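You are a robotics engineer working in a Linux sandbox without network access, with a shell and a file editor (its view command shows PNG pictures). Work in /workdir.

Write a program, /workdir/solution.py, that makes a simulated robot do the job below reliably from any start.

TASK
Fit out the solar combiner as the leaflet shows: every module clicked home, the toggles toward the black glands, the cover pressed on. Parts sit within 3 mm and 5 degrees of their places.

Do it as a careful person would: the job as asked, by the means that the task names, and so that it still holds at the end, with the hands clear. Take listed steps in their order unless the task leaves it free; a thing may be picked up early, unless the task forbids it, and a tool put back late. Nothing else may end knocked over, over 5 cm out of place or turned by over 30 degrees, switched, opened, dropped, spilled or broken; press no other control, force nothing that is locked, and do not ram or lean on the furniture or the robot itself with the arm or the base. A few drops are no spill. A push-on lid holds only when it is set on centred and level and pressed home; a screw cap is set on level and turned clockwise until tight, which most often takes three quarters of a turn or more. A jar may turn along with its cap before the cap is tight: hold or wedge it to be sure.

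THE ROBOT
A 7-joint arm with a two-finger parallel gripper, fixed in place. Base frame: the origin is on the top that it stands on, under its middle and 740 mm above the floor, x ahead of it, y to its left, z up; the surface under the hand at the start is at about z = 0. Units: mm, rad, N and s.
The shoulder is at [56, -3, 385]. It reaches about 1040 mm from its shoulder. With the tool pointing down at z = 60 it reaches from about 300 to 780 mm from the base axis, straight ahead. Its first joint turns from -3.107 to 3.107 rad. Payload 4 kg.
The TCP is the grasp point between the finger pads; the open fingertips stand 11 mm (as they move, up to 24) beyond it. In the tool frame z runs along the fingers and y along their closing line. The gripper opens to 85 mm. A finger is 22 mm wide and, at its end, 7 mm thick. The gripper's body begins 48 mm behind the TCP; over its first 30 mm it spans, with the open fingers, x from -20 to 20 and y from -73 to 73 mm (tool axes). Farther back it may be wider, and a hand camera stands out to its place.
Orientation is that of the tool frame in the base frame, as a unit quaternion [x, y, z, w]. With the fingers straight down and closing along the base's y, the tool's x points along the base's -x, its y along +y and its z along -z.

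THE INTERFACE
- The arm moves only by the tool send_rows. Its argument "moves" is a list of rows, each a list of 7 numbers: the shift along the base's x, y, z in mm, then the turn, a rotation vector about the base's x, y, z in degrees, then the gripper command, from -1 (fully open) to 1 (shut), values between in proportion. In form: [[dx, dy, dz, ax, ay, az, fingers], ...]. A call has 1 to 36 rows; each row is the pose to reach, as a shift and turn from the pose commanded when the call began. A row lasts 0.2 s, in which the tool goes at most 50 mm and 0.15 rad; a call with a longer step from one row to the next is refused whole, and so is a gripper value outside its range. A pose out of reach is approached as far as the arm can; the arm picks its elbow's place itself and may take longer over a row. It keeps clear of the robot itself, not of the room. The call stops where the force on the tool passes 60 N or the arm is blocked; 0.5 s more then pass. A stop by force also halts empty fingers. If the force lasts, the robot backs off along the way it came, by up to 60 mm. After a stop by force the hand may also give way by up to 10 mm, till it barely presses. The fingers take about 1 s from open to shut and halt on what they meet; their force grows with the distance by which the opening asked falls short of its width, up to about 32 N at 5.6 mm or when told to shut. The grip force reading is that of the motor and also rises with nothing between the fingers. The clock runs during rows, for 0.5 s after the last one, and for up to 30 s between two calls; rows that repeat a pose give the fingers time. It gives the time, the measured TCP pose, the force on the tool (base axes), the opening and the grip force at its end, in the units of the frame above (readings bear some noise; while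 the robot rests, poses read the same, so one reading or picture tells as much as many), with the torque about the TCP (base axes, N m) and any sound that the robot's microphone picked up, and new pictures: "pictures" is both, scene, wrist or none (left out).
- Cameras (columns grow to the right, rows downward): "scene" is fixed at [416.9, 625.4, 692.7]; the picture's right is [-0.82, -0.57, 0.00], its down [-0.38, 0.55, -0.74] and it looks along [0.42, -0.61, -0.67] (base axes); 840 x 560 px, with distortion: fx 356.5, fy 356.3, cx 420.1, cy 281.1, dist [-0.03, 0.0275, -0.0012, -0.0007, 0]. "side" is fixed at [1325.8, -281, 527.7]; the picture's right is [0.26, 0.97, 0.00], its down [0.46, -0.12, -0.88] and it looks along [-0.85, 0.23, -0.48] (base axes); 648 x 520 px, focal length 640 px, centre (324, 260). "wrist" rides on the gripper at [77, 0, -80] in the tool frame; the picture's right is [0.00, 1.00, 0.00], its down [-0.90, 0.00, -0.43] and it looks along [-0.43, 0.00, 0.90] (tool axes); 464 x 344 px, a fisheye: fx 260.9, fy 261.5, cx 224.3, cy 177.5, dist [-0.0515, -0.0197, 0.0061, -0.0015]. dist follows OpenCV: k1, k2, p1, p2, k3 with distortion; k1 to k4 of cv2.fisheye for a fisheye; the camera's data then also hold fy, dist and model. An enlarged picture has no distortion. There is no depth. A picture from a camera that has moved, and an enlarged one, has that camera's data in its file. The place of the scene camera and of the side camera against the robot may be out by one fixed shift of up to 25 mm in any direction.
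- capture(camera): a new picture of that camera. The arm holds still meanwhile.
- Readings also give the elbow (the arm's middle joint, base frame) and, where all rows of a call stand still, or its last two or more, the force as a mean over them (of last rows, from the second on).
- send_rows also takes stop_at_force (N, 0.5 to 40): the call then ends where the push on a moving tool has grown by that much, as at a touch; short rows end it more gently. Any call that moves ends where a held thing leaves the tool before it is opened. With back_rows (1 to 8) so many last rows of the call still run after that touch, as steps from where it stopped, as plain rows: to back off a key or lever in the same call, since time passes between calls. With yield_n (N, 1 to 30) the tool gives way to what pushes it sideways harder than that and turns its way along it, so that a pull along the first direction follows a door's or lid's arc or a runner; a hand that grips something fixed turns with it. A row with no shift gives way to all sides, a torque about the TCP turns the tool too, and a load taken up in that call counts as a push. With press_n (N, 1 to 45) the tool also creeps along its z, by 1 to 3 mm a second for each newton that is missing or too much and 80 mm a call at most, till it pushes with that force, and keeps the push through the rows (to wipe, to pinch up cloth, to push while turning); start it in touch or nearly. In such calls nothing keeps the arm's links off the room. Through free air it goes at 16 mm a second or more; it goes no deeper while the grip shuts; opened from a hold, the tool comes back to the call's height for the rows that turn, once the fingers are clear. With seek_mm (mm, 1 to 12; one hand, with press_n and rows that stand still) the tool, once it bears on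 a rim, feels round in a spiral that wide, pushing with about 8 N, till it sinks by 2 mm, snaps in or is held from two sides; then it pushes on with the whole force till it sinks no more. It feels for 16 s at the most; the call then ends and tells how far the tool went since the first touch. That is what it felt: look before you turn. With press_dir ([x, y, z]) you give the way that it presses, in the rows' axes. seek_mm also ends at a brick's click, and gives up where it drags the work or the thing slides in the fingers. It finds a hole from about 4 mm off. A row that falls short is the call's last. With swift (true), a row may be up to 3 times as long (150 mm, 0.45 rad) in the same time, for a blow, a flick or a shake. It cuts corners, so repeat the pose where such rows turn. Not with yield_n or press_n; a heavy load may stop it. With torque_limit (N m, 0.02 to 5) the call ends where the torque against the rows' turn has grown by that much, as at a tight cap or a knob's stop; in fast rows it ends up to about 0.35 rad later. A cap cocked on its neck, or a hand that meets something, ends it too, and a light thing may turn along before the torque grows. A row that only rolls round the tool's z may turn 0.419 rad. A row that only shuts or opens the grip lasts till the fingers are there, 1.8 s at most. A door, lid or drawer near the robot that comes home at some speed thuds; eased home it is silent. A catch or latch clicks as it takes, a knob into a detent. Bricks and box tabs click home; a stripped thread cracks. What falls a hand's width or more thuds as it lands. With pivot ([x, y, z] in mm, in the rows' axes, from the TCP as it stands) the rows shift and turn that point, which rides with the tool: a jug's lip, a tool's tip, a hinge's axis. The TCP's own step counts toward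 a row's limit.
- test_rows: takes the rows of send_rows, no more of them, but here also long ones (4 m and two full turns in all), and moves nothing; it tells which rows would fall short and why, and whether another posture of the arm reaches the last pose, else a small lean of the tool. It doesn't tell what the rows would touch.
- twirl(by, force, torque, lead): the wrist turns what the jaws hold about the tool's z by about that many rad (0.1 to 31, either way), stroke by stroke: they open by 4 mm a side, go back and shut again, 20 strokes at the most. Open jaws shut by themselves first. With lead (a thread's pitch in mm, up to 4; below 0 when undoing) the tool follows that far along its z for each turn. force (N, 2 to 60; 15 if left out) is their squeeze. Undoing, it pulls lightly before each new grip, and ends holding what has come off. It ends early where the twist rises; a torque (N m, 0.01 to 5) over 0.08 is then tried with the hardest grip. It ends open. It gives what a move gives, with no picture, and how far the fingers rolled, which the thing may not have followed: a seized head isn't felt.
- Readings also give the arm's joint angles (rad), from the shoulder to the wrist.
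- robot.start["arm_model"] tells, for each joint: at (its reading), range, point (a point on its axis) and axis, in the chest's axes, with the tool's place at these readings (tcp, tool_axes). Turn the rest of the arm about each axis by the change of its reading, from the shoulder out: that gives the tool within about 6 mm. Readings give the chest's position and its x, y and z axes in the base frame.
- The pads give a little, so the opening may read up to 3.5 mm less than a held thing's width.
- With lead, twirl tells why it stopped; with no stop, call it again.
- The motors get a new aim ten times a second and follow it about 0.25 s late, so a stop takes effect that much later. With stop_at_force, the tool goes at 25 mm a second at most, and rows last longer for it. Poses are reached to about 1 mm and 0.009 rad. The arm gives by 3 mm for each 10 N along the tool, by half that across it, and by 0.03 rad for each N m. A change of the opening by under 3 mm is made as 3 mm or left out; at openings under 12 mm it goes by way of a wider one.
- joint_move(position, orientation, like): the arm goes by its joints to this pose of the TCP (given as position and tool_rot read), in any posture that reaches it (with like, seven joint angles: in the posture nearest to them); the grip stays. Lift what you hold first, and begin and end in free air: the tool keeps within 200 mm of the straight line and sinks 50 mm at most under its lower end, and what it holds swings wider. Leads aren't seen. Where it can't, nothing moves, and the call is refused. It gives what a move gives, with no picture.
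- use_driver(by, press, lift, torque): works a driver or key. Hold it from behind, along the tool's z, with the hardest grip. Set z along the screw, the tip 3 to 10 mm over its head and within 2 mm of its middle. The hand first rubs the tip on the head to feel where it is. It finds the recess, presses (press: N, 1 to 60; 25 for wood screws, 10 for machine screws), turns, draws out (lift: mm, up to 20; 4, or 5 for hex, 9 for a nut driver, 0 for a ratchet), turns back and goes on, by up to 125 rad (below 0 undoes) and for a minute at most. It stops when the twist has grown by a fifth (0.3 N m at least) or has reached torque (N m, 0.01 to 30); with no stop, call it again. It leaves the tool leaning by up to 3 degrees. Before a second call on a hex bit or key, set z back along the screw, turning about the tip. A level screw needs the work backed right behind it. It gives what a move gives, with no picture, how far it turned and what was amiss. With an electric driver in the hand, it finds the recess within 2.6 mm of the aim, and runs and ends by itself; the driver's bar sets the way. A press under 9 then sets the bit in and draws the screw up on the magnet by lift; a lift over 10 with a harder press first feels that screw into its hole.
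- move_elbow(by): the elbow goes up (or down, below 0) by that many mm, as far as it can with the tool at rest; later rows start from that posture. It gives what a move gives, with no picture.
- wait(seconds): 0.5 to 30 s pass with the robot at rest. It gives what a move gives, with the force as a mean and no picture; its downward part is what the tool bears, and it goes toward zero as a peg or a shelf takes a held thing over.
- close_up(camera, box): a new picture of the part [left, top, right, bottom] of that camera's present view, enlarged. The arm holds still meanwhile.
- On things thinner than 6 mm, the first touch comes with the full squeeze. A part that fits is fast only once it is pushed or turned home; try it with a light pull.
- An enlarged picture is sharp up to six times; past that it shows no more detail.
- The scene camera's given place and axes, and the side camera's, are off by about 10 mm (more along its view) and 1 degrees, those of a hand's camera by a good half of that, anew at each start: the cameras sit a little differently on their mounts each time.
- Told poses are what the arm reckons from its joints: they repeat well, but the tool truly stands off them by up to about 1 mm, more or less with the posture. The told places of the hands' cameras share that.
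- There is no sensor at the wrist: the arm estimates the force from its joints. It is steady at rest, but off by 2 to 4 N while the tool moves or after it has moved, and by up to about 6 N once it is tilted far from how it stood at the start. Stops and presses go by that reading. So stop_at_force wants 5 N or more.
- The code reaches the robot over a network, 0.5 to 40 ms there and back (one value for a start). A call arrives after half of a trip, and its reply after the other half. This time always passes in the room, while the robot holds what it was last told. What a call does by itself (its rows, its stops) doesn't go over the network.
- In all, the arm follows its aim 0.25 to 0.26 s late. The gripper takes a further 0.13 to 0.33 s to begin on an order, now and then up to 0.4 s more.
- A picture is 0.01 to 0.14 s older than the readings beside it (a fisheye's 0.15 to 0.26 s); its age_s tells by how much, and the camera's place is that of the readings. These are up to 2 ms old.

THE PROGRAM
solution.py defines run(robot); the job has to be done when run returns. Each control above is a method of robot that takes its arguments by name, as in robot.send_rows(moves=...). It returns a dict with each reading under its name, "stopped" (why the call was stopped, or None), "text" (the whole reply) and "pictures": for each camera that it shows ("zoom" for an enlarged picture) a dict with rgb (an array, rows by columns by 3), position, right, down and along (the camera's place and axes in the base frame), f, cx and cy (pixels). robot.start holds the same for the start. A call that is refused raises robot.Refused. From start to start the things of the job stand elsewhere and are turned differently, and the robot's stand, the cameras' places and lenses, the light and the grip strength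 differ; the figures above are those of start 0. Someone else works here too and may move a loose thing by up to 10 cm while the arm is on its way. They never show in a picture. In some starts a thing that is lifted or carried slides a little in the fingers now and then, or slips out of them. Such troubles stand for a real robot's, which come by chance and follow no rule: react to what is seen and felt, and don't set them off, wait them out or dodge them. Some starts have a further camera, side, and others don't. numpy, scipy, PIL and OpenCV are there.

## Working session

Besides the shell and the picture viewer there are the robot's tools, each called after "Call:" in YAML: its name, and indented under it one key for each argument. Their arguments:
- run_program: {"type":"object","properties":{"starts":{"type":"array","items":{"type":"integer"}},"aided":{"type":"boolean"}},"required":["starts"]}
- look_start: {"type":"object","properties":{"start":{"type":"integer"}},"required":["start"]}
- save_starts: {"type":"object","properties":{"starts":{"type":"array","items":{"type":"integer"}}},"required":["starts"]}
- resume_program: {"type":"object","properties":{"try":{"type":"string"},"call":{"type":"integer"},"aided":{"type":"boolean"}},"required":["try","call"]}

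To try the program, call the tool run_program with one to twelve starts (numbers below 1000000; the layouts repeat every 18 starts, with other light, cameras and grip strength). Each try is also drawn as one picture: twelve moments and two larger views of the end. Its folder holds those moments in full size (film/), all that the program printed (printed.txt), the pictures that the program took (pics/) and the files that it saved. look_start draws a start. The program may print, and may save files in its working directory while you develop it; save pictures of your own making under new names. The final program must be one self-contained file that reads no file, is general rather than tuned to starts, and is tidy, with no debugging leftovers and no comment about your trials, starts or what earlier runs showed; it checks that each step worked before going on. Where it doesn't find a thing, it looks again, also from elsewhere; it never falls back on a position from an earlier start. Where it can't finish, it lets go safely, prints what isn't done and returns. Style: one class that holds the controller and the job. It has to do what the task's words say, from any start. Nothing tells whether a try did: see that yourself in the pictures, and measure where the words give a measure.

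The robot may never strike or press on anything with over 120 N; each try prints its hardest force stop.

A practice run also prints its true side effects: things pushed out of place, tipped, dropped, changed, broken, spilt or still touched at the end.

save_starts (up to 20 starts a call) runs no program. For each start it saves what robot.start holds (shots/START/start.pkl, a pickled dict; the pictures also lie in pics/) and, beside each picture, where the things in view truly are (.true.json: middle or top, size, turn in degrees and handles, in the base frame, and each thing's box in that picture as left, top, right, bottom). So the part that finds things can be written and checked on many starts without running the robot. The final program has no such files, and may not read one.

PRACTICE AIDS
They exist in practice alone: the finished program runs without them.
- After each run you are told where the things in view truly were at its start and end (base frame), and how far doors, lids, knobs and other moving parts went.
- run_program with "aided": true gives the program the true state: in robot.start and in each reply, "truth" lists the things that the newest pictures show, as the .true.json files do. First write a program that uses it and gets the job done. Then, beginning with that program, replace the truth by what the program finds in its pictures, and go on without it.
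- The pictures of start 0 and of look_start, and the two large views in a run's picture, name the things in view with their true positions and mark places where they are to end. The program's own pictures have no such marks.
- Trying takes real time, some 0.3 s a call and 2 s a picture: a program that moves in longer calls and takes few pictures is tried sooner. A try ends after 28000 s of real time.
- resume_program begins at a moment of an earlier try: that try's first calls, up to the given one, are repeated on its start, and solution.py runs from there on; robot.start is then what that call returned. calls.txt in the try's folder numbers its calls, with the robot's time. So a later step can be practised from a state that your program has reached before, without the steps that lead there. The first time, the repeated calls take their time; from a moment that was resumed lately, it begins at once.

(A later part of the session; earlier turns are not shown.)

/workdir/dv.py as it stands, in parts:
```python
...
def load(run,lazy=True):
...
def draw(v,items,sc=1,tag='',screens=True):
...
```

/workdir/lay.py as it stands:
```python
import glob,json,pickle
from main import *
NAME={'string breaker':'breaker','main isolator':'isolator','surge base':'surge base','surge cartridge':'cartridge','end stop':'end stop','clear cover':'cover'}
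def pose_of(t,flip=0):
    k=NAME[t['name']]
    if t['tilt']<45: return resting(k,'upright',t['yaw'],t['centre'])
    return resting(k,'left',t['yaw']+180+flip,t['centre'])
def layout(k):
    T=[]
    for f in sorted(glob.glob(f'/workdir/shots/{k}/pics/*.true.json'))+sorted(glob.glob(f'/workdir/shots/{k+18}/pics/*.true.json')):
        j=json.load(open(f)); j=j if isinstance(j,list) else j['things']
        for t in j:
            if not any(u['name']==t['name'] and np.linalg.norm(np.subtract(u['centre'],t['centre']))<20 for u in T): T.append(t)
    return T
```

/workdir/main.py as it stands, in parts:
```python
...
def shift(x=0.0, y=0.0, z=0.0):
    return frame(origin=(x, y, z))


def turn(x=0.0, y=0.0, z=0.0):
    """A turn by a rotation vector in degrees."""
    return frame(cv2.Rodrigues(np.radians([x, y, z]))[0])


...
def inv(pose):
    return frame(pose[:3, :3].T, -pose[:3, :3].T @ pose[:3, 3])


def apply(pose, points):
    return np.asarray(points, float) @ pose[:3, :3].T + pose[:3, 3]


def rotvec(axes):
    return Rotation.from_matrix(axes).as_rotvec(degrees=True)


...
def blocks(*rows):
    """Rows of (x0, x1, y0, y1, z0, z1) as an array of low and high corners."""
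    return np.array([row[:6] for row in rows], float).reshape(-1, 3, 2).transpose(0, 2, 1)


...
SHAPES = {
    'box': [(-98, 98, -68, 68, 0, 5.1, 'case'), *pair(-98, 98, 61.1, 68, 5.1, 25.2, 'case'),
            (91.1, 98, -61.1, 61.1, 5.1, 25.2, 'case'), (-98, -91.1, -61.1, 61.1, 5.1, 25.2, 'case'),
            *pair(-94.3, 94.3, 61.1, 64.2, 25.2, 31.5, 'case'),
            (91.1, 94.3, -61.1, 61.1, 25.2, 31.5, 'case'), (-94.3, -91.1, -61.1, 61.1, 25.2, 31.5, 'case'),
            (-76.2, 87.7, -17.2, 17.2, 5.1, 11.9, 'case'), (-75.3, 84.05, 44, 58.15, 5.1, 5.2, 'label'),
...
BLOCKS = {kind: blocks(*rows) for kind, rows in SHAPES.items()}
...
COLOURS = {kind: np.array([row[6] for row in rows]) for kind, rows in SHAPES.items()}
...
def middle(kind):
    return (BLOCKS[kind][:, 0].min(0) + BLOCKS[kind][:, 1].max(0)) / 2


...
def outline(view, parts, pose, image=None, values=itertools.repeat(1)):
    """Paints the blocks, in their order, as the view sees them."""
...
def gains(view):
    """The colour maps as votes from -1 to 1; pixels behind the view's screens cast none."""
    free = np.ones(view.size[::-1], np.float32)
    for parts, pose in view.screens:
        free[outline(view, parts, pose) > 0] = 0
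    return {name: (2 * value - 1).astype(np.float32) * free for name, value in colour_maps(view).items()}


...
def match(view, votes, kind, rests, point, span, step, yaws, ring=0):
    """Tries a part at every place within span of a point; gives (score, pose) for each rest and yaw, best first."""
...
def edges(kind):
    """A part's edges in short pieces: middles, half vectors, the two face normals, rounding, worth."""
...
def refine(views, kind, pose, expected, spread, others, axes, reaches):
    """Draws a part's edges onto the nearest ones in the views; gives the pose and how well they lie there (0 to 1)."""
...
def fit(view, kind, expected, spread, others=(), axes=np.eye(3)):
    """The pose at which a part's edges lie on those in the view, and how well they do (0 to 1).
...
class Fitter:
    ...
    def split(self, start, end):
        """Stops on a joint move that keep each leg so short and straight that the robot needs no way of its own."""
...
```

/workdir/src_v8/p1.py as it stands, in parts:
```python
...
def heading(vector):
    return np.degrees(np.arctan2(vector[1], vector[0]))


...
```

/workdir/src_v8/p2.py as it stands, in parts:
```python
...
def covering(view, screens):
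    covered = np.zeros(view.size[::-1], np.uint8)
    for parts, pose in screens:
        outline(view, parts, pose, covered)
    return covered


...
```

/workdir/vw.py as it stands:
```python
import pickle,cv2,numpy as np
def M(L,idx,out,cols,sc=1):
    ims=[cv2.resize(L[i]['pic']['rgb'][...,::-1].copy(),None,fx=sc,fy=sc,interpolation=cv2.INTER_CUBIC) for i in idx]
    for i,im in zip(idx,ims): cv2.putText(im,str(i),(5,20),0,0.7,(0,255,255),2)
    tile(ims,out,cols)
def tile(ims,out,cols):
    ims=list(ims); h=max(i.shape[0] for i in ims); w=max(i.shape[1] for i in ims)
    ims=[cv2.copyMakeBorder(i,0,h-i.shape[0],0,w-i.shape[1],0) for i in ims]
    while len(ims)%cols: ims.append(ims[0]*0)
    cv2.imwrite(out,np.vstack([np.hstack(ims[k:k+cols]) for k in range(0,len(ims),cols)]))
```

```bash
cd /workdir; ls runs/067_start513 | head; ls runs/067_start513/pics | wc -l; cat runs/067_start513/printed.txt | head -30; sed -n 690,715p runs/067_start513/calls.txt | cut -c1-220; cat pm.py; cat dev1.py; cat sol_dev.py; cat build.sh
```

```text
calls.txt
film
film.png
pics
printed.txt
solution.py
1004
Trouble: the arm did not get there (the held thing left the tool; the commanded pose is now the measured one).
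Trouble: the cartridge has moved in the fingers.
Trouble: the cartridge has moved in the fingers.
Trouble: the arm did not get there (the held thing left the tool; the commanded pose is now the measured one).
Trouble: the end stop was not found.
Trouble: the end stop was not found.
Not fitted: end stop, cover.
690 1088.3 s send_rows
691 1089.8 s send_rows
692 1092.6 s send_rows
693 1093.9 s send_rows
694 1094.9 s wait
695 1094.9 s close_up
696 1096.2 s joint_move
697 1099.0 s joint_move
698 1101.7 s joint_move
699 1104.5 s joint_move
700 1106.1 s joint_move
701 1107.4 s send_rows
702 1108.4 s send_rows
703 1109.3 s send_rows
704 1112.3 s joint_move
705 1113.3 s wait
706 1113.3 s close_up
707 1117.4 s joint_move
708 1121.4 s joint_move
709 1122.4 s wait
710 1122.5 s close_up
711 1125.2 s joint_move
712 1126.2 s wait
713 1126.3 s close_up
714 1129.3 s joint_move
715 1130.3 s wait
import sys,cv2,glob,numpy as np,re
run=sys.argv[1]; want=[int(a) for a in sys.argv[2:]]
fs={int(re.findall(r'(\d+)_zoom',f)[0]):f for f in glob.glob(f'runs/{run}/pics/*_zoom.png')}
ks=sorted(fs); ims=[]
for w in want:
    k=min(ks,key=lambda k:abs(k-w)); im=cv2.imread(fs[k]); s=320/max(im.shape[:2]); im=cv2.resize(im,None,fx=s,fy=s)
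    t=np.zeros((320,320,3),np.uint8); t[:im.shape[0],:im.shape[1]]=im; cv2.putText(t,str(k),(5,20),0,.6,(0,255,255),2); ims.append(t)
while len(ims)%4: ims.append(np.zeros((320,320,3),np.uint8))
cv2.imwrite('v/a.png',np.vstack([np.hstack(ims[i:i+4]) for i in range(0,len(ims),4)]))
print(ks[:3],len(ks),[k for k in ks if 560<k<700])
import pickle,time,contextlib,traceback,sys
from lay import *
np.set_printoptions(suppress=True,precision=1,linewidth=170)
def r1(x): return np.round(np.array(x,float),1)
def six(p): return r1(np.r_[p[:3,3],rotvec(p[:3,:3])])
def tag(p): return f'{p.kind[:5]}:{rest_of(p.pose)[:2]}({p.centre[0]:.0f},{p.centre[1]:.0f}){p.merit:.2f}'+'*'*p.marked
class Dev(Fitter):
    verbose=False
    def say(s,*a): print(f'[{s.robot.n} {s.reading["time_s"]:.0f}s]',*a,flush=True)
    def picture(s,point,radius):
        v=super().picture(point,radius); v.rgb=s.robot.last['pictures']['zoom']['rgb']; v.tool=s.tool; v.q=s.joints; v.truth=s.robot.last.get('truth'); v.held=s.held and (s.held.kind,s.held.pose.copy()); v.n=s.robot.n; v.items=[]
        v.seated=[(p.kind,p.pose) for p in s.seated]; v.known=[(p.kind,p.pose,p.merit,p.marked) for p in s.loose]
        s.flush(); s.views=[v]; return v
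    def flush(s):
        with open('log.pkl','ab') as f:
            for v in s.views: pickle.dump((SimpleNamespace(**{**v.__dict__,'image':None,'maps':None}),dict(box=s.box,mount=s.mount,leaflet=s.leaflet,fixed=s.fixed,area=s.area)),f)
        s.views=[]
    def note(s,v,suspect=None):
        b=list(s.loose); super().note(v,suspect); v.items=[(p.kind,p.pose) for p in s.loose]
        g=[tag(p) for p in b if p not in s.loose]; n=[tag(p) for p in s.loose if p not in b]
        if g or n: s.say('  note','-',*g,'+',*n)
        v.maps=None
        if s.area is not None:
            for t in v.truth or []:
                if max(t['size'])<200 and 'combiner' not in t['name'] and 'foot_top_z' in t and all(np.linalg.norm(p.centre-t['centre'])>8 for p in s.loose+s.seated):
                    key=(t['name'],*np.round(np.array(t['centre'])/4))
                    if key not in s.__dict__.setdefault('odd',set()): s.odd.add(key); s.say('  UNSEEN',t['name'],t['centre'],'box',r1(apply(inv(s.box),t['centre'])).round(),'tilt',t['tilt'],t['foot_top_z'])
    def study(s,point):
        if not s.missing(): return
        b=list(s.loose); n=s.robot.n; super().study(point); v=s.views[-1]; v.items=[(p.kind,p.pose) for p in s.loose]; v.known=[(p.kind,p.pose,p.merit,p.marked) for p in s.loose]
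        s.say('study',r1(apply(inv(s.box),point)).round(),'calls',s.robot.n-n,[(tag(p),p.astray*1,apply(inv(s.box),p.centre).round().tolist(),round(np.degrees(np.arccos(p.pose[2,2]))),min((round(np.linalg.norm(p.centre-t['centre']),1) for t in v.truth or []),default=None)) for p in s.loose if p not in b].__str__().replace('np.float64','').replace('np.int64',''))
    def nudge(s,p): n=len(s.dragged); s.say('nudge',tag(p)); super().nudge(p); s.say('NUDGE',[r1(apply(inv(s.box),e[:3,3])) for e in s.dragged[n:]])
    def leg(s,q,h=3):
        q0,t0,n=s.joints,s.reading['time_s'],s.robot.n
        super().leg(q,h)
        e=s.reading['time_s']-t0-0.65-2.87*abs(s.joints-q0).max()
        if s.robot.n==n+1 and (e-s.robot.gap>0.8 or abs(s.joints-q).max()>0.2): s.say('DETOUR',round(e,1),round(s.robot.gap,1),q0.round(2).tolist(),q.round(2).tolist(),round(abs(s.joints-q).max(),2),bool(s.held))
    def inspect(s,p): s.say('inspect',tag(p)); super().inspect(p)
    def pick(s,p,g): s.say('PICK',tag(p),'w',g.width,'tilt',round(np.degrees(np.arccos(min(1,-(p.pose@g.pose)[2,2]))))); super().pick(p,g)
    def put_down(s,rest): s.say('put_down',rest); super().put_down(rest)
    def push_home(s):
        s.say('push_home'); s.verbose=True; k=s.held.kind
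        try: super().push_home(); s.say('SEATED',k)
        finally: s.verbose=False
    def check_seats(s,parts,*views):
        import main
        n=s.robot.n; orig=main.in_place; rec=[]
        def ip(view,part,others):
            e=examine(view,part.kind,part.pose,others,True); d=inv(part.pose)@e.pose
            rec.append(f'{part.kind[0]}{e.merit:.2f}/{np.linalg.norm(d[:3,3]):.1f}/{np.linalg.norm(rotvec(d[:3,:3])):.1f}'+'*'*e.marked); view.items=view.items+[(e.kind,e.pose)]
            return orig(view,part,others)
        main.in_place=ip
        try: super().check_seats(parts,*views)
        finally:
            main.in_place=orig; v=s.views[-1]
            s.say('  seat' if len(parts)==1 else 'AUDIT',*rec,'calls',s.robot.n-n,[(r1(apply(inv(parts[-1].pose),t['centre'])-middle(parts[-1].kind)).tolist(),t['tilt']) for t in v.truth or [] if np.linalg.norm(t['centre']-parts[-1].centre)<9])
    def check_hold(s,first=False):
        a=s.held.pose; v=super().check_hold(first); s.say('  hold',six(inv(a)@s.held.pose),round(s.held.merit,2),'open',s.reading['opening']); v.items=[(s.held.kind,s.tool@s.held.pose)]
        return v
    def move(s,goal,*a,**k):
        ok=super().move(goal,*a,**k); r=s.reading
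        p=inv(s.seat(s.held.kind).pose)@s.tool@s.held.pose if s.verbose and s.held else None
        if p is not None and (p[2,3]<7 or not ok): s.say('    ~',six(p),'F',r1(r['ft_force']@s.box[:3,:3]),'M',r1(r['moment']@s.box[:3,:3]),(r['stopped'] or '')[:50],r.get('heard') or '')
        elif not ok or r.get('heard'): s.say('   stop' if not ok else '   heard',(r['stopped'] or '')[:150] or ' '.join(l for l in r['text'].splitlines() if 'short' in l),r.get('heard') or '')
        return ok
class Tap:
    def __init__(s,r): s.r=r; s.n=0; s.q=s.p=0; s.c=time.process_time(); s.gap=0; s.since=0
    def __getattr__(s,n):
        f=getattr(s.r,n)
        if n in('start','Refused'): return f
        def g(**k):
            s.since+=time.process_time()-s.c; s.c=time.process_time()
            try: s.last=f(**k); s.gap=s.since; s.since=s.since*(n=='close_up'); s.c=time.process_time()
            except s.r.Refused as e:
                print('REFUSED',n,e,{a:np.round(b,2).tolist() for a,b in k.items() if a not in('moves','camera')},'from',s.q,s.p); raise
            s.n+=1
            s.q=s.last.get('joint angles',s.q); s.p=s.last.get('position',s.p)
            if n!='send_rows' and s.last.get('heard'): print('   HEARD',n,s.last['heard'])
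            return s.last
        return g
def run(robot,res=None,job=None):
    t0=time.time(); end='done'
    if res: d=resumed(robot,*res)
    else: d=Dev(Tap(robot)); d.views=[]; d.start0=robot.start
    pickle.dump({k:v for k,v in d.start0.items() if k in('pictures','position','tool_rot')},open('start.pkl','wb'))
    with open('out.txt','w') as f, contextlib.redirect_stdout(f):
        try:
            if job and not res: d.survey()
            if job: job(d)
            d.fit_out()
        except Exception as e: traceback.print_exc(file=f); end=repr(e)
    d.flush()
    o=open('out.txt').read()
    print(end,'seated',len(d.seated),'picks',o.count('PICK'),'troubles',o.count('Trouble:'),'cpu',round(time.process_time()),'wall',round(time.time()-t0))
def resumed(robot,run,n):
    """a Dev with the state that an earlier try had at call n"""
    from dv import load; L=load(run,False); v=[v for v in L['views'] if v.n<=n][-1]
    st=L['start']
    t=Tap(robot); d=Dev(SimpleNamespace(start=st)); d.robot=t; d.start0=st; t.n=n; d.views=[]
    d.reading=robot.start if 'tool_rot' in robot.start else t.wait(seconds=0.5); d.aim=d.tool
    d.box,d.fixed,d.leaflet,d.area,d.mount=L['box'],L['fixed'],L['leaflet'],L['area'],L['mount']
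    d.loose=[Part(*k) for k in v.known]; [setattr(p,'inspected',p.astray) for p in d.loose]; d.seats=[Part(k,d.box@p) for k,p in SEATS]; d.seated=[x for x in d.seats if any(near(x.pose,k[1],1,1) for k in v.seated)]
    if v.held:
        d.held=Part(*v.held); w=min((z[2] for z in ZONES[d.held.kind]),key=lambda w:abs(w-d.reading['opening']))
        d.grip=SimpleNamespace(pose=inv(d.held.pose),width=w); d.width=w-SQUEEZE
    else: d.width=min(85,d.reading['opening'])
    return d
def truth(d,name=''):
    r=d.robot.send_rows(moves=[[0,0,0,0,0,0,1-2*d.width/85]],pictures='both')
    print('  truth',[(t['name'][-7:],r1(apply(inv(d.box),t['centre'])).tolist(),t['tilt']) for t in r['truth'] if name in t['name'] and abs(apply(inv(d.box),t['centre'])[1])<40])
import sys; sys.path.insert(0,'/workdir')
from dev1 import run
#!/bin/sh
cat src/p[0-9].py > main.py
```

```bash
cd /workdir; python3 pm.py 067_start513 802 1329 1332 1320 2>&1 | tail -3; ls -la v/a.png
```

```text
[2, 6, 9] 499 [565, 570, 578, 581, 588, 594, 597, 602, 607, 611, 616, 621, 624, 632, 637, 640, 654, 662, 666, 669, 676, 683, 687, 692]
-rw-r--r-- 1 agent agent 683828 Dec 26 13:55 v/a.png
```

View /workdir/v/a.png

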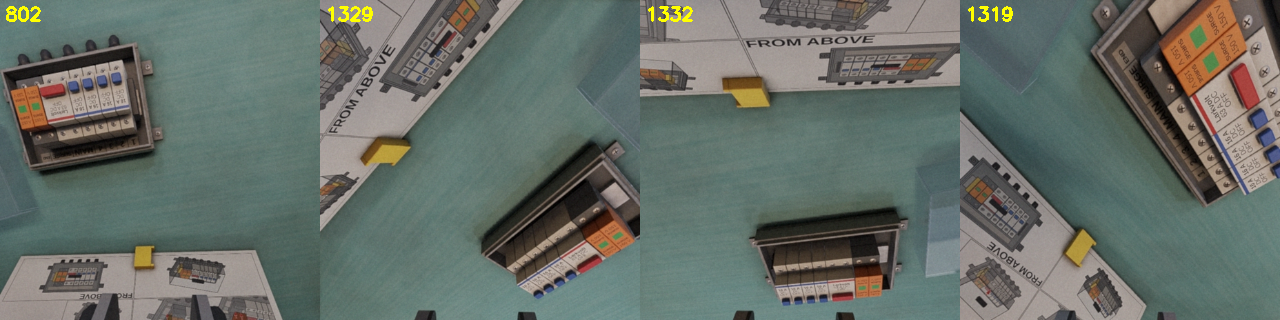

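View /workdir/runs/067_start513/film.png

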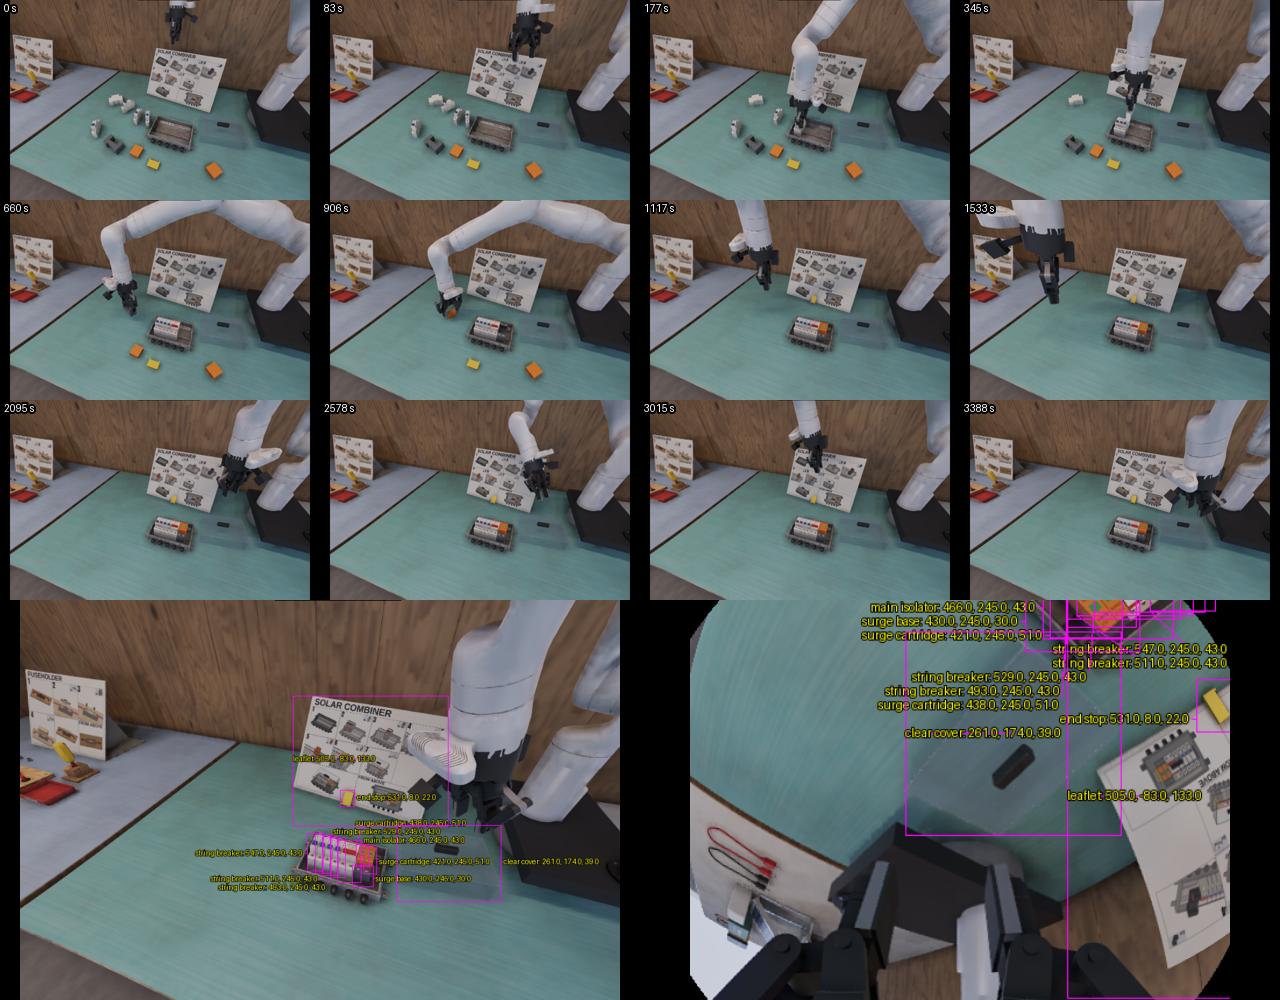

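```bash
cd /workdir; cat dv.py; cat lay.py | head -20; ls runs | awk -F_ '{print $1}' | uniq -c | tail -22; ls runs/*/log.pkl | tail -30 | tr '\n' ' '; python3 - <<'E'
import json,glob
for s in (0,1,2,3,9):
    f=glob.glob(f'shots/{s}/pics/*scene*.true.json')
    for t in json.load(open(f[0])) if f else []:
        if isinstance(t,dict) and ('leaflet' in t['name'] or 'combiner' in t['name']): print(s,t)
E
```

```text
import pickle,time,glob
from main import *
from vw import tile
np.set_printoptions(precision=2,suppress=True,linewidth=160)
class Lazy(SimpleNamespace):
    def __getattr__(s,k):
        if k!='image': raise AttributeError(k)
        return cv2.GaussianBlur(s.rgb.astype(np.float32),(0,0),.7)
def load(run,lazy=True):
    f=open(glob.glob(f'/workdir/runs/{run}/log.pkl')[0],'rb'); L=pickle.load(f)
    if isinstance(L,tuple):
        R=[L]
        while True:
            try: R.append(pickle.load(f))
            except Exception: break
        L=dict(R[-1][1],views=[r[0] for r in R],start=pickle.load(open(f.name[:-7]+'start.pkl','rb')))
    L['views']=[Lazy(**{'riddles':[]}|{k:x for k,x in v.__dict__.items() if k!='image'}) for v in L['views']]
    return L
def draw(v,items,sc=1,tag='',screens=True):
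    im=cv2.resize(v.rgb[...,::-1].copy(),None,fx=sc,fy=sc,interpolation=cv2.INTER_CUBIC)
    if screens:
        for parts,pose in v.screens:
            m=cv2.resize(outline(v,parts,pose),None,fx=sc,fy=sc); cv2.drawContours(im,cv2.findContours(m,0,1)[0],-1,(255,0,255))
    for kind,pose,*c in items:
        P,H=edges(kind)[:2]; ok=~hidden(P,apply(inv(pose),v.pose[:3,3]),BLOCKS[kind][COLOURS[kind]!='glass'])
        for a,b in zip(project(v,apply(pose,(P-H*.6)[ok])),project(v,apply(pose,(P+H*.6)[ok]))):
            if abs(np.r_[a,b]).max()<3000: cv2.line(im,tuple((((a+.5)*sc-.5)*16).astype(int)),tuple((((b+.5)*sc-.5)*16).astype(int)),c[0] if c else (0,0,255),1,cv2.LINE_AA,4)
    cv2.putText(im,str(tag),(5,20),0,.6,(0,255,255),2)
    return im
def mapim(v):
    m=colour_maps(v); C=dict(table=(90,90,0),white=(255,255,255),dark=(140,0,140),orange=(0,120,255),yellow=(0,255,255),blue=(255,0,0),red=(0,0,255),green=(0,255,0))
    im=np.zeros(v.rgb.shape,np.float32)
    for k,c in C.items(): im=im*(1-m[k][...,None])+m[k][...,None]*np.array(c)
    return im.astype(np.uint8)
import glob,json,pickle
from main import *
NAME={'string breaker':'breaker','main isolator':'isolator','surge base':'surge base','surge cartridge':'cartridge','end stop':'end stop','clear cover':'cover'}
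def pose_of(t,flip=0):
    k=NAME[t['name']]
    if t['tilt']<45: return resting(k,'upright',t['yaw'],t['centre'])
    return resting(k,'left',t['yaw']+180+flip,t['centre'])
def layout(k):
    T=[]
    for f in sorted(glob.glob(f'/workdir/shots/{k}/pics/*.true.json'))+sorted(glob.glob(f'/workdir/shots/{k+18}/pics/*.true.json')):
        j=json.load(open(f)); j=j if isinstance(j,list) else j['things']
        for t in j:
            if not any(u['name']==t['name'] and np.linalg.norm(np.subtract(u['centre'],t['centre']))<20 for u in T): T.append(t)
    return T
      5 046
      1 047
      6 048
      1 049
      6 050
      6 051
      2 052
      1 053
      5 054
      2 055
      6 056
      6 057
      2 058
      4 059
      6 060
      1 061
      5 062
      7 063
      2 064
      1 065
      6 066
     12 067
runs/050_start121/log.pkl runs/050_start122/log.pkl runs/050_start123/log.pkl runs/050_start124/log.pkl runs/052_start204/log.pkl runs/052_start206/log.pkl runs/053_start204/log.pkl runs/054_start207/log.pkl runs/054_start208/log.pkl runs/054_start209/log.pkl runs/054_start210/log.pkl runs/054_start211/log.pkl runs/055_start207/log.pkl runs/055_start211/log.pkl runs/056_start213/log.pkl runs/056_start214/log.pkl runs/056_start215/log.pkl runs/056_start216/log.pkl runs/056_start217/log.pkl runs/056_start218/log.pkl runs/058_start208/log.pkl runs/058_start209/log.pkl runs/059_start204/log.pkl runs/059_start207/log.pkl runs/059_start305/log.pkl runs/059_start306/log.pkl runs/061_start403/log.pkl runs/064_start412/log.pkl runs/064_start417/log.pkl runs/065_start412/log.pkl 
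```

```bash
cd /workdir; cat > lf1.py <<'E'
from dv import *
from lay import layout
import sys
for run,k in (('056_start213',213),('056_start215',215),('054_start209',209),('056_start217',217),('064_start417',417),('059_start305',305)):
    L=load(run); foot=L['leaflet'][0][1]
    t=[t for t in layout(k%18) if 'leaflet' in t['name']]
    print(run,'foot',foot[:3,3],heading(foot[:3,0]),t[0] if t else None)
L=load('056_start213'); ims=[]
for v in L['views'][:40]:
    m=covering(v,L['leaflet']).mean()
    if m>0.15: ims.append(cv2.resize(draw(v,[],1,v.n),(400,400)))
print(len(ims))
ims=(ims+[ims[0]*0]*6)[:6]
cv2.imwrite('v/a.png',np.vstack([np.hstack(ims[:3]),np.hstack(ims[3:])]))
E
python3 lf1.py
```

```text
056_start213 foot [657.6  156.32   1.  ] -134.99638762930104 {'name': 'leaflet', 'centre': [727.0, 89.0, 133.0], 'size': [420.0, 193.0, 265.0], 'yaw': -135.0, 'tilt': 0, 'foot_top_z': [0.0, 265.0], 'box': [308, 116, 538, 279]}
056_start215 foot [459.97   0.22   1.  ] 175.920821560369 {'name': 'leaflet', 'centre': [440.0, -93.0, 133.0], 'size': [420.0, 193.0, 265.0], 'yaw': 177.0, 'tilt': 0, 'foot_top_z': [0.0, 265.0], 'box': [432, 112, 692, 350]}
054_start209 foot [ 501.63 -314.24    1.  ] -179.92767384168724 {'name': 'leaflet', 'centre': [492.0, -411.0, 133.0], 'size': [420.0, 193.0, 265.0], 'yaw': -179.0, 'tilt': 0, 'foot_top_z': [0.0, 265.0], 'box': [392, 165, 572, 322]}
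056_start217 foot [549.38 -94.57   1.  ] -179.98987643490725 None
064_start417 foot [356.36 312.43   1.  ] 45.00037944211702 {'name': 'leaflet', 'centre': [286.0, 381.0, 133.0], 'size': [420.0, 193.0, 265.0], 'yaw': 46.0, 'tilt': 0, 'foot_top_z': [0.0, 265.0], 'box': [408, 110, 524, 274]}
059_start305 foot [445.49   5.25   1.  ] 175.94504326065243 {'name': 'leaflet', 'centre': [440.0, -93.0, 133.0], 'size': [420.0, 193.0, 265.0], 'yaw': 177.0, 'tilt': 0, 'foot_top_z': [0.0, 265.0], 'box': [432, 112, 692, 350]}
5
```

View /workdir/v/a.png

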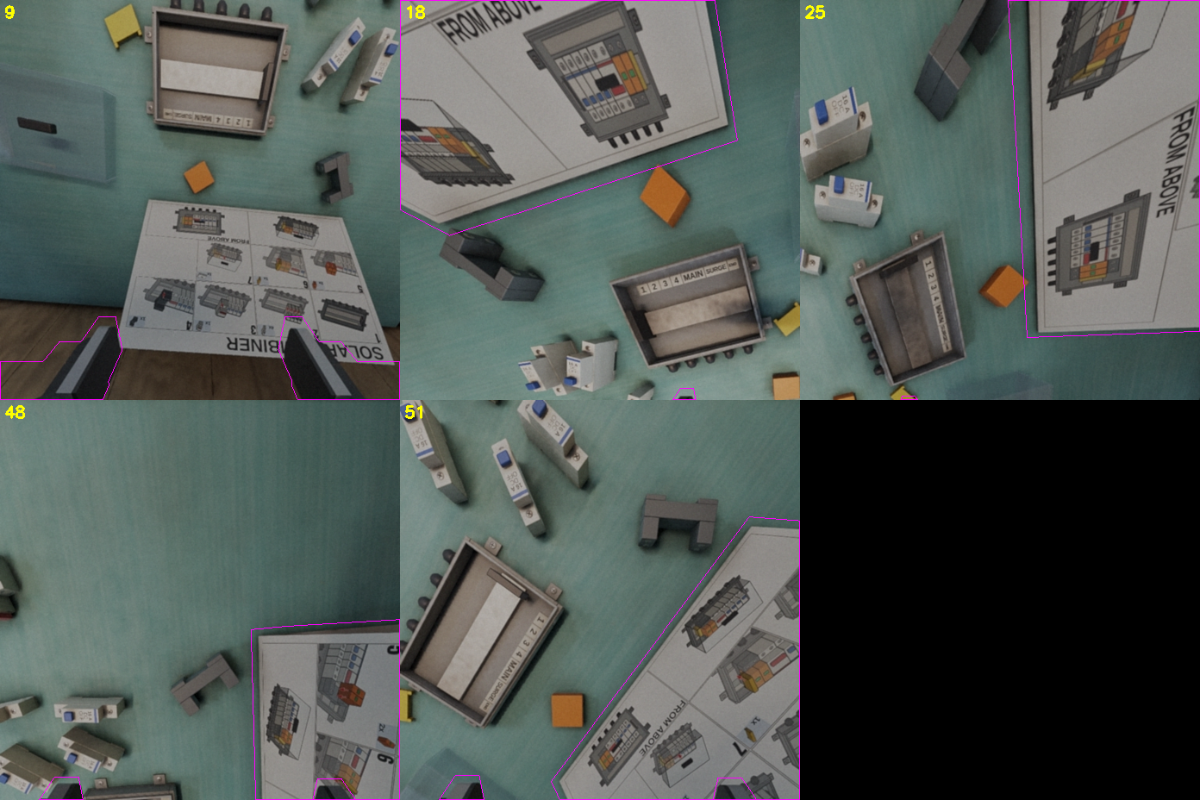

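```bash
cd /workdir; cat > lf2.py <<'E'
from dv import *
import main
from lay import layout
def setshape(L,t):
    main.SHAPES['leaflet']=[(-210,210,0,t,0,L,'label')]; BLOCKS['leaflet']=blocks(*main.SHAPES['leaflet']); COLOURS['leaflet']=np.array(['label']); edges.cache_clear(); middle.cache_clear()
for run,k in (('056_start213',213),('056_start215',215),('054_start209',209),('064_start417',417),('059_start305',305)):
    L=load(run); foot=L['leaflet'][0][1]
    t=[t for t in layout(k%18) if 'leaflet' in t['name']][0]
    T=shift(*t['centre'][:2])@turn(z=t['yaw'])@shift(0,-96.5)
    vs=[]
    for v in L['views'][:120]:
        v.pose=v.told@L['mount']
        if covering(v,L['leaflet']).mean()>0.08:
            v.image=v.image; v.screens=v.screens[:2]; vs.append(v)
    vs=vs[:14]
    for t_,Ln in ((3,310),):
        setshape(Ln,t_)
        p=T@turn(x=-33)
        p,m=refine(vs,'leaflet',p,p,(20,20,1,8,0.2,3),[],T[:3,:3],(14,10,6,4,3,2,1.2))
        d=inv(T)@p
        print(run,len(vs),round(m,2),d[:3,3],rotvec(d[:3,:3]))
    if k==213:
        ims=[cv2.resize(draw(v,[('leaflet',p)],1.5,v.n,False),(600,600)) for v in vs[:4]]
        cv2.imwrite('v/a.png',np.vstack([np.hstack(ims[:2]),np.hstack(ims[2:])]))
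E
python3 lf2.py
```

```text
056_start213 14 0.81 [0.49 0.14 5.22] [-30.25  -0.02   0.16]
056_start215 14 0.9 [-0.35 -0.01  4.32] [-29.92   0.07  -0.43]
054_start209 14 0.66 [0.12 0.62 3.73] [-34.27   0.22  -0.43]
064_start417 14 0.78 [ 0.11 -0.37  5.39] [-30.93  -0.07  -0.06]
059_start305 12 0.78 [-1.26 -0.12  4.47] [-30.22   0.06  -0.39]
```

View /workdir/v/a.png

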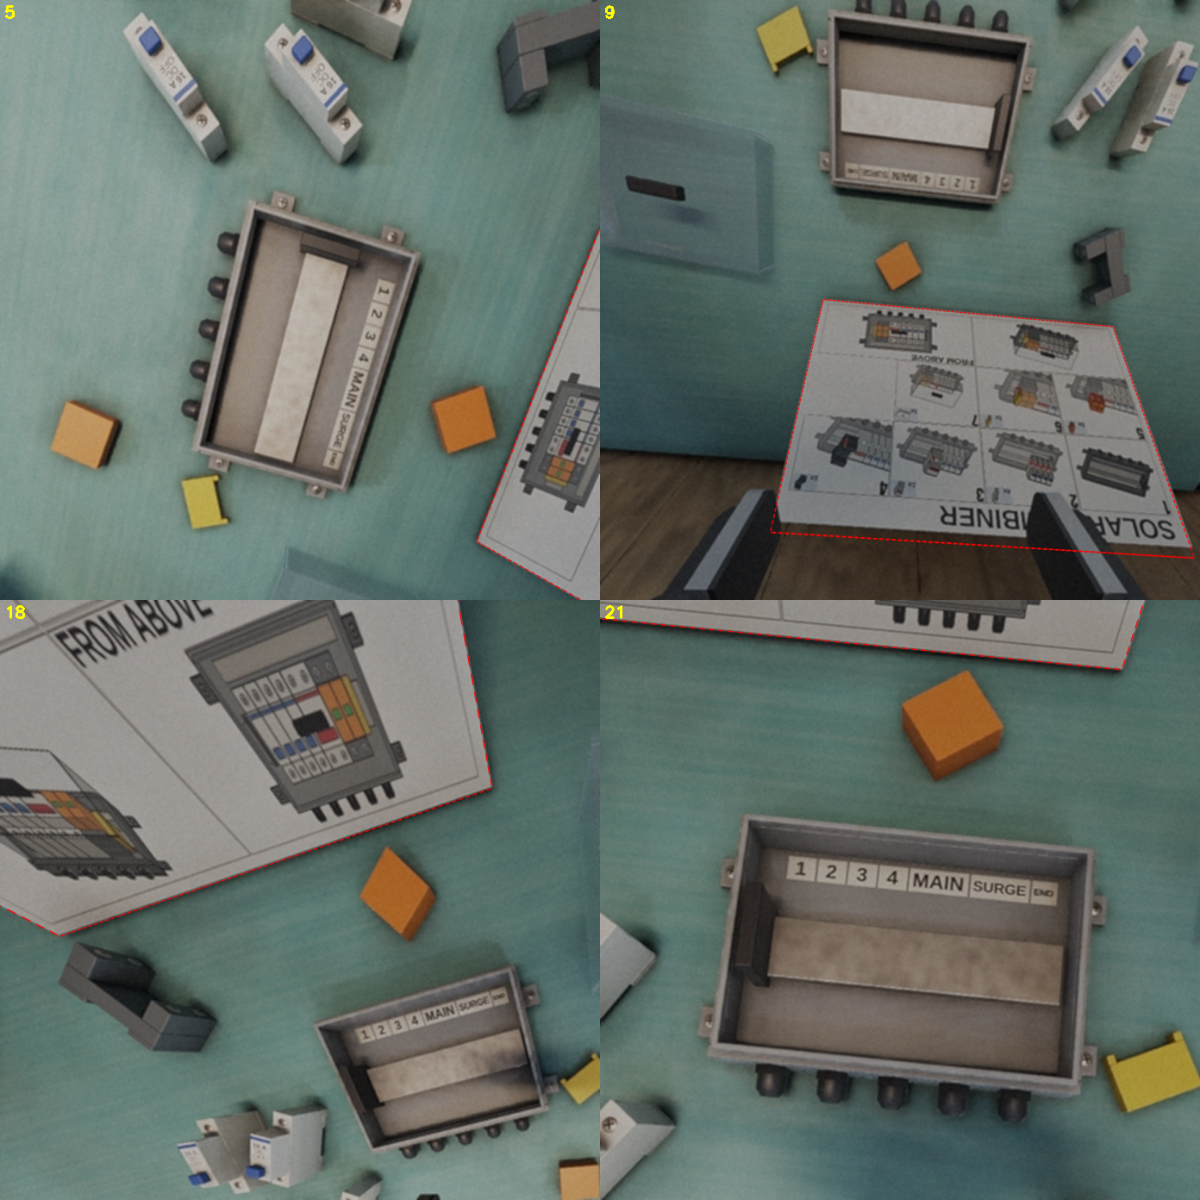

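```bash
cd /workdir; cat > lf3.py <<'E'
from dv import *
import main,re,sys
from lay import layout
main.SHAPES['leaflet']=[(-210,210,0,3,0,300,'label')]; BLOCKS['leaflet']=blocks(*main.SHAPES['leaflet']); COLOURS['leaflet']=np.array(['label'])
import os
if not os.path.exists('lf3.pkl'):
    out=[];seen=set()
    for f in sorted(glob.glob('runs/*/log.pkl'))[::-1]:
        run=f.split('/')[1]; k=int(run.split('start')[1])
        if k in seen: continue
        try: L=load(run)
        except Exception: continue
        if not L['views'] or L['views'][0].n>12 or L.get('mount') is None or L['box'] is None: continue
        vs=[v for v in L['views'][:6] if len(v.screens)==2]
        if not vs: continue
        seen.add(k); v=vs[-1]; out.append((run,k,SimpleNamespace(**v.__dict__),L['mount'],L['box'],L['leaflet'][0][1]))
    pickle.dump(out,open('lf3.pkl','wb'))
for run,k,v,mount,box,old in pickle.load(open('lf3.pkl','rb')):
    t=[t for t in layout(k%18) if 'leaflet' in t['name']]
    if not t: continue
    t=t[0]; T=shift(*t['centre'][:2])@turn(z=t['yaw'])@shift(0,-96.5,5)@turn(x=-30)
    v.image=cv2.GaussianBlur(v.rgb.astype(np.float32),(0,0),.7); v.maps=None
    s=f'{run} '
    for cal in (0,1):
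        v.pose=v.told@(mount if cal else np.eye(4))
        t0=time.time()
        votes = {name: value * (outline(v, BLOCKS['box'], box) == 0) for name, value in gains(v).items()}
        _, foot = match(v, votes, 'leaflet foot', ['upright'], apply(box, [0, 260, 0]), 200, 5, heading(box[:3, 0]) + np.arange(-40, 41, 2))[0]
        g=foot@shift(z=4)@turn(x=-30); t1=time.time()
        p,m=fit(v,'leaflet',g,(15,4,0.3,0.1,0.1,1.5),[(BLOCKS['box'],box)],foot[:3,:3])
        d=inv(T)@p; e=inv(T)@g
        s+=f'| {e[:2,3].round(0)} {rotvec(e[:3,:3])[2]:.1f} -> {m:.2f} {d[:3,3].round(1)} {rotvec(d[:3,:3]).round(1)} {time.time()-t1:.1f}s '
    print(s)
E
timeout 560 python3 lf3.py | cut -c1-190
```

```text
Traceback (most recent call last):
  File "/workdir/lf3.py", line 16, in <module>
    seen.add(k); v=vs[-1]; out.append((run,k,SimpleNamespace(**v.__dict__),L['mount'],L['box'],L['leaflet'][0][1]))
                                                                                               ~^^^^^^^^^^^
KeyError: 'leaflet'
```

```bash
cd /workdir; sed -i "s/,L\['box'\],L\['leaflet'\]\[0\]\[1\]))/,L['box'],0))/" lf3.py; timeout 570 python3 lf3.py | cut -c1-170
```

```text
Traceback (most recent call last):
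  File "/workdir/lf3.py", line 13, in <module>
    if not L['views'] or L['views'][0].n>12 or L.get('mount') is None or L['box'] is None: continue
                         ^^^^^^^^^^^^^^^
  File "/workdir/dv.py", line 7, in __getattr__
    if k!='image': raise AttributeError(k)
                   ^^^^^^^^^^^^^^^^^^^^^^^
AttributeError: n
```

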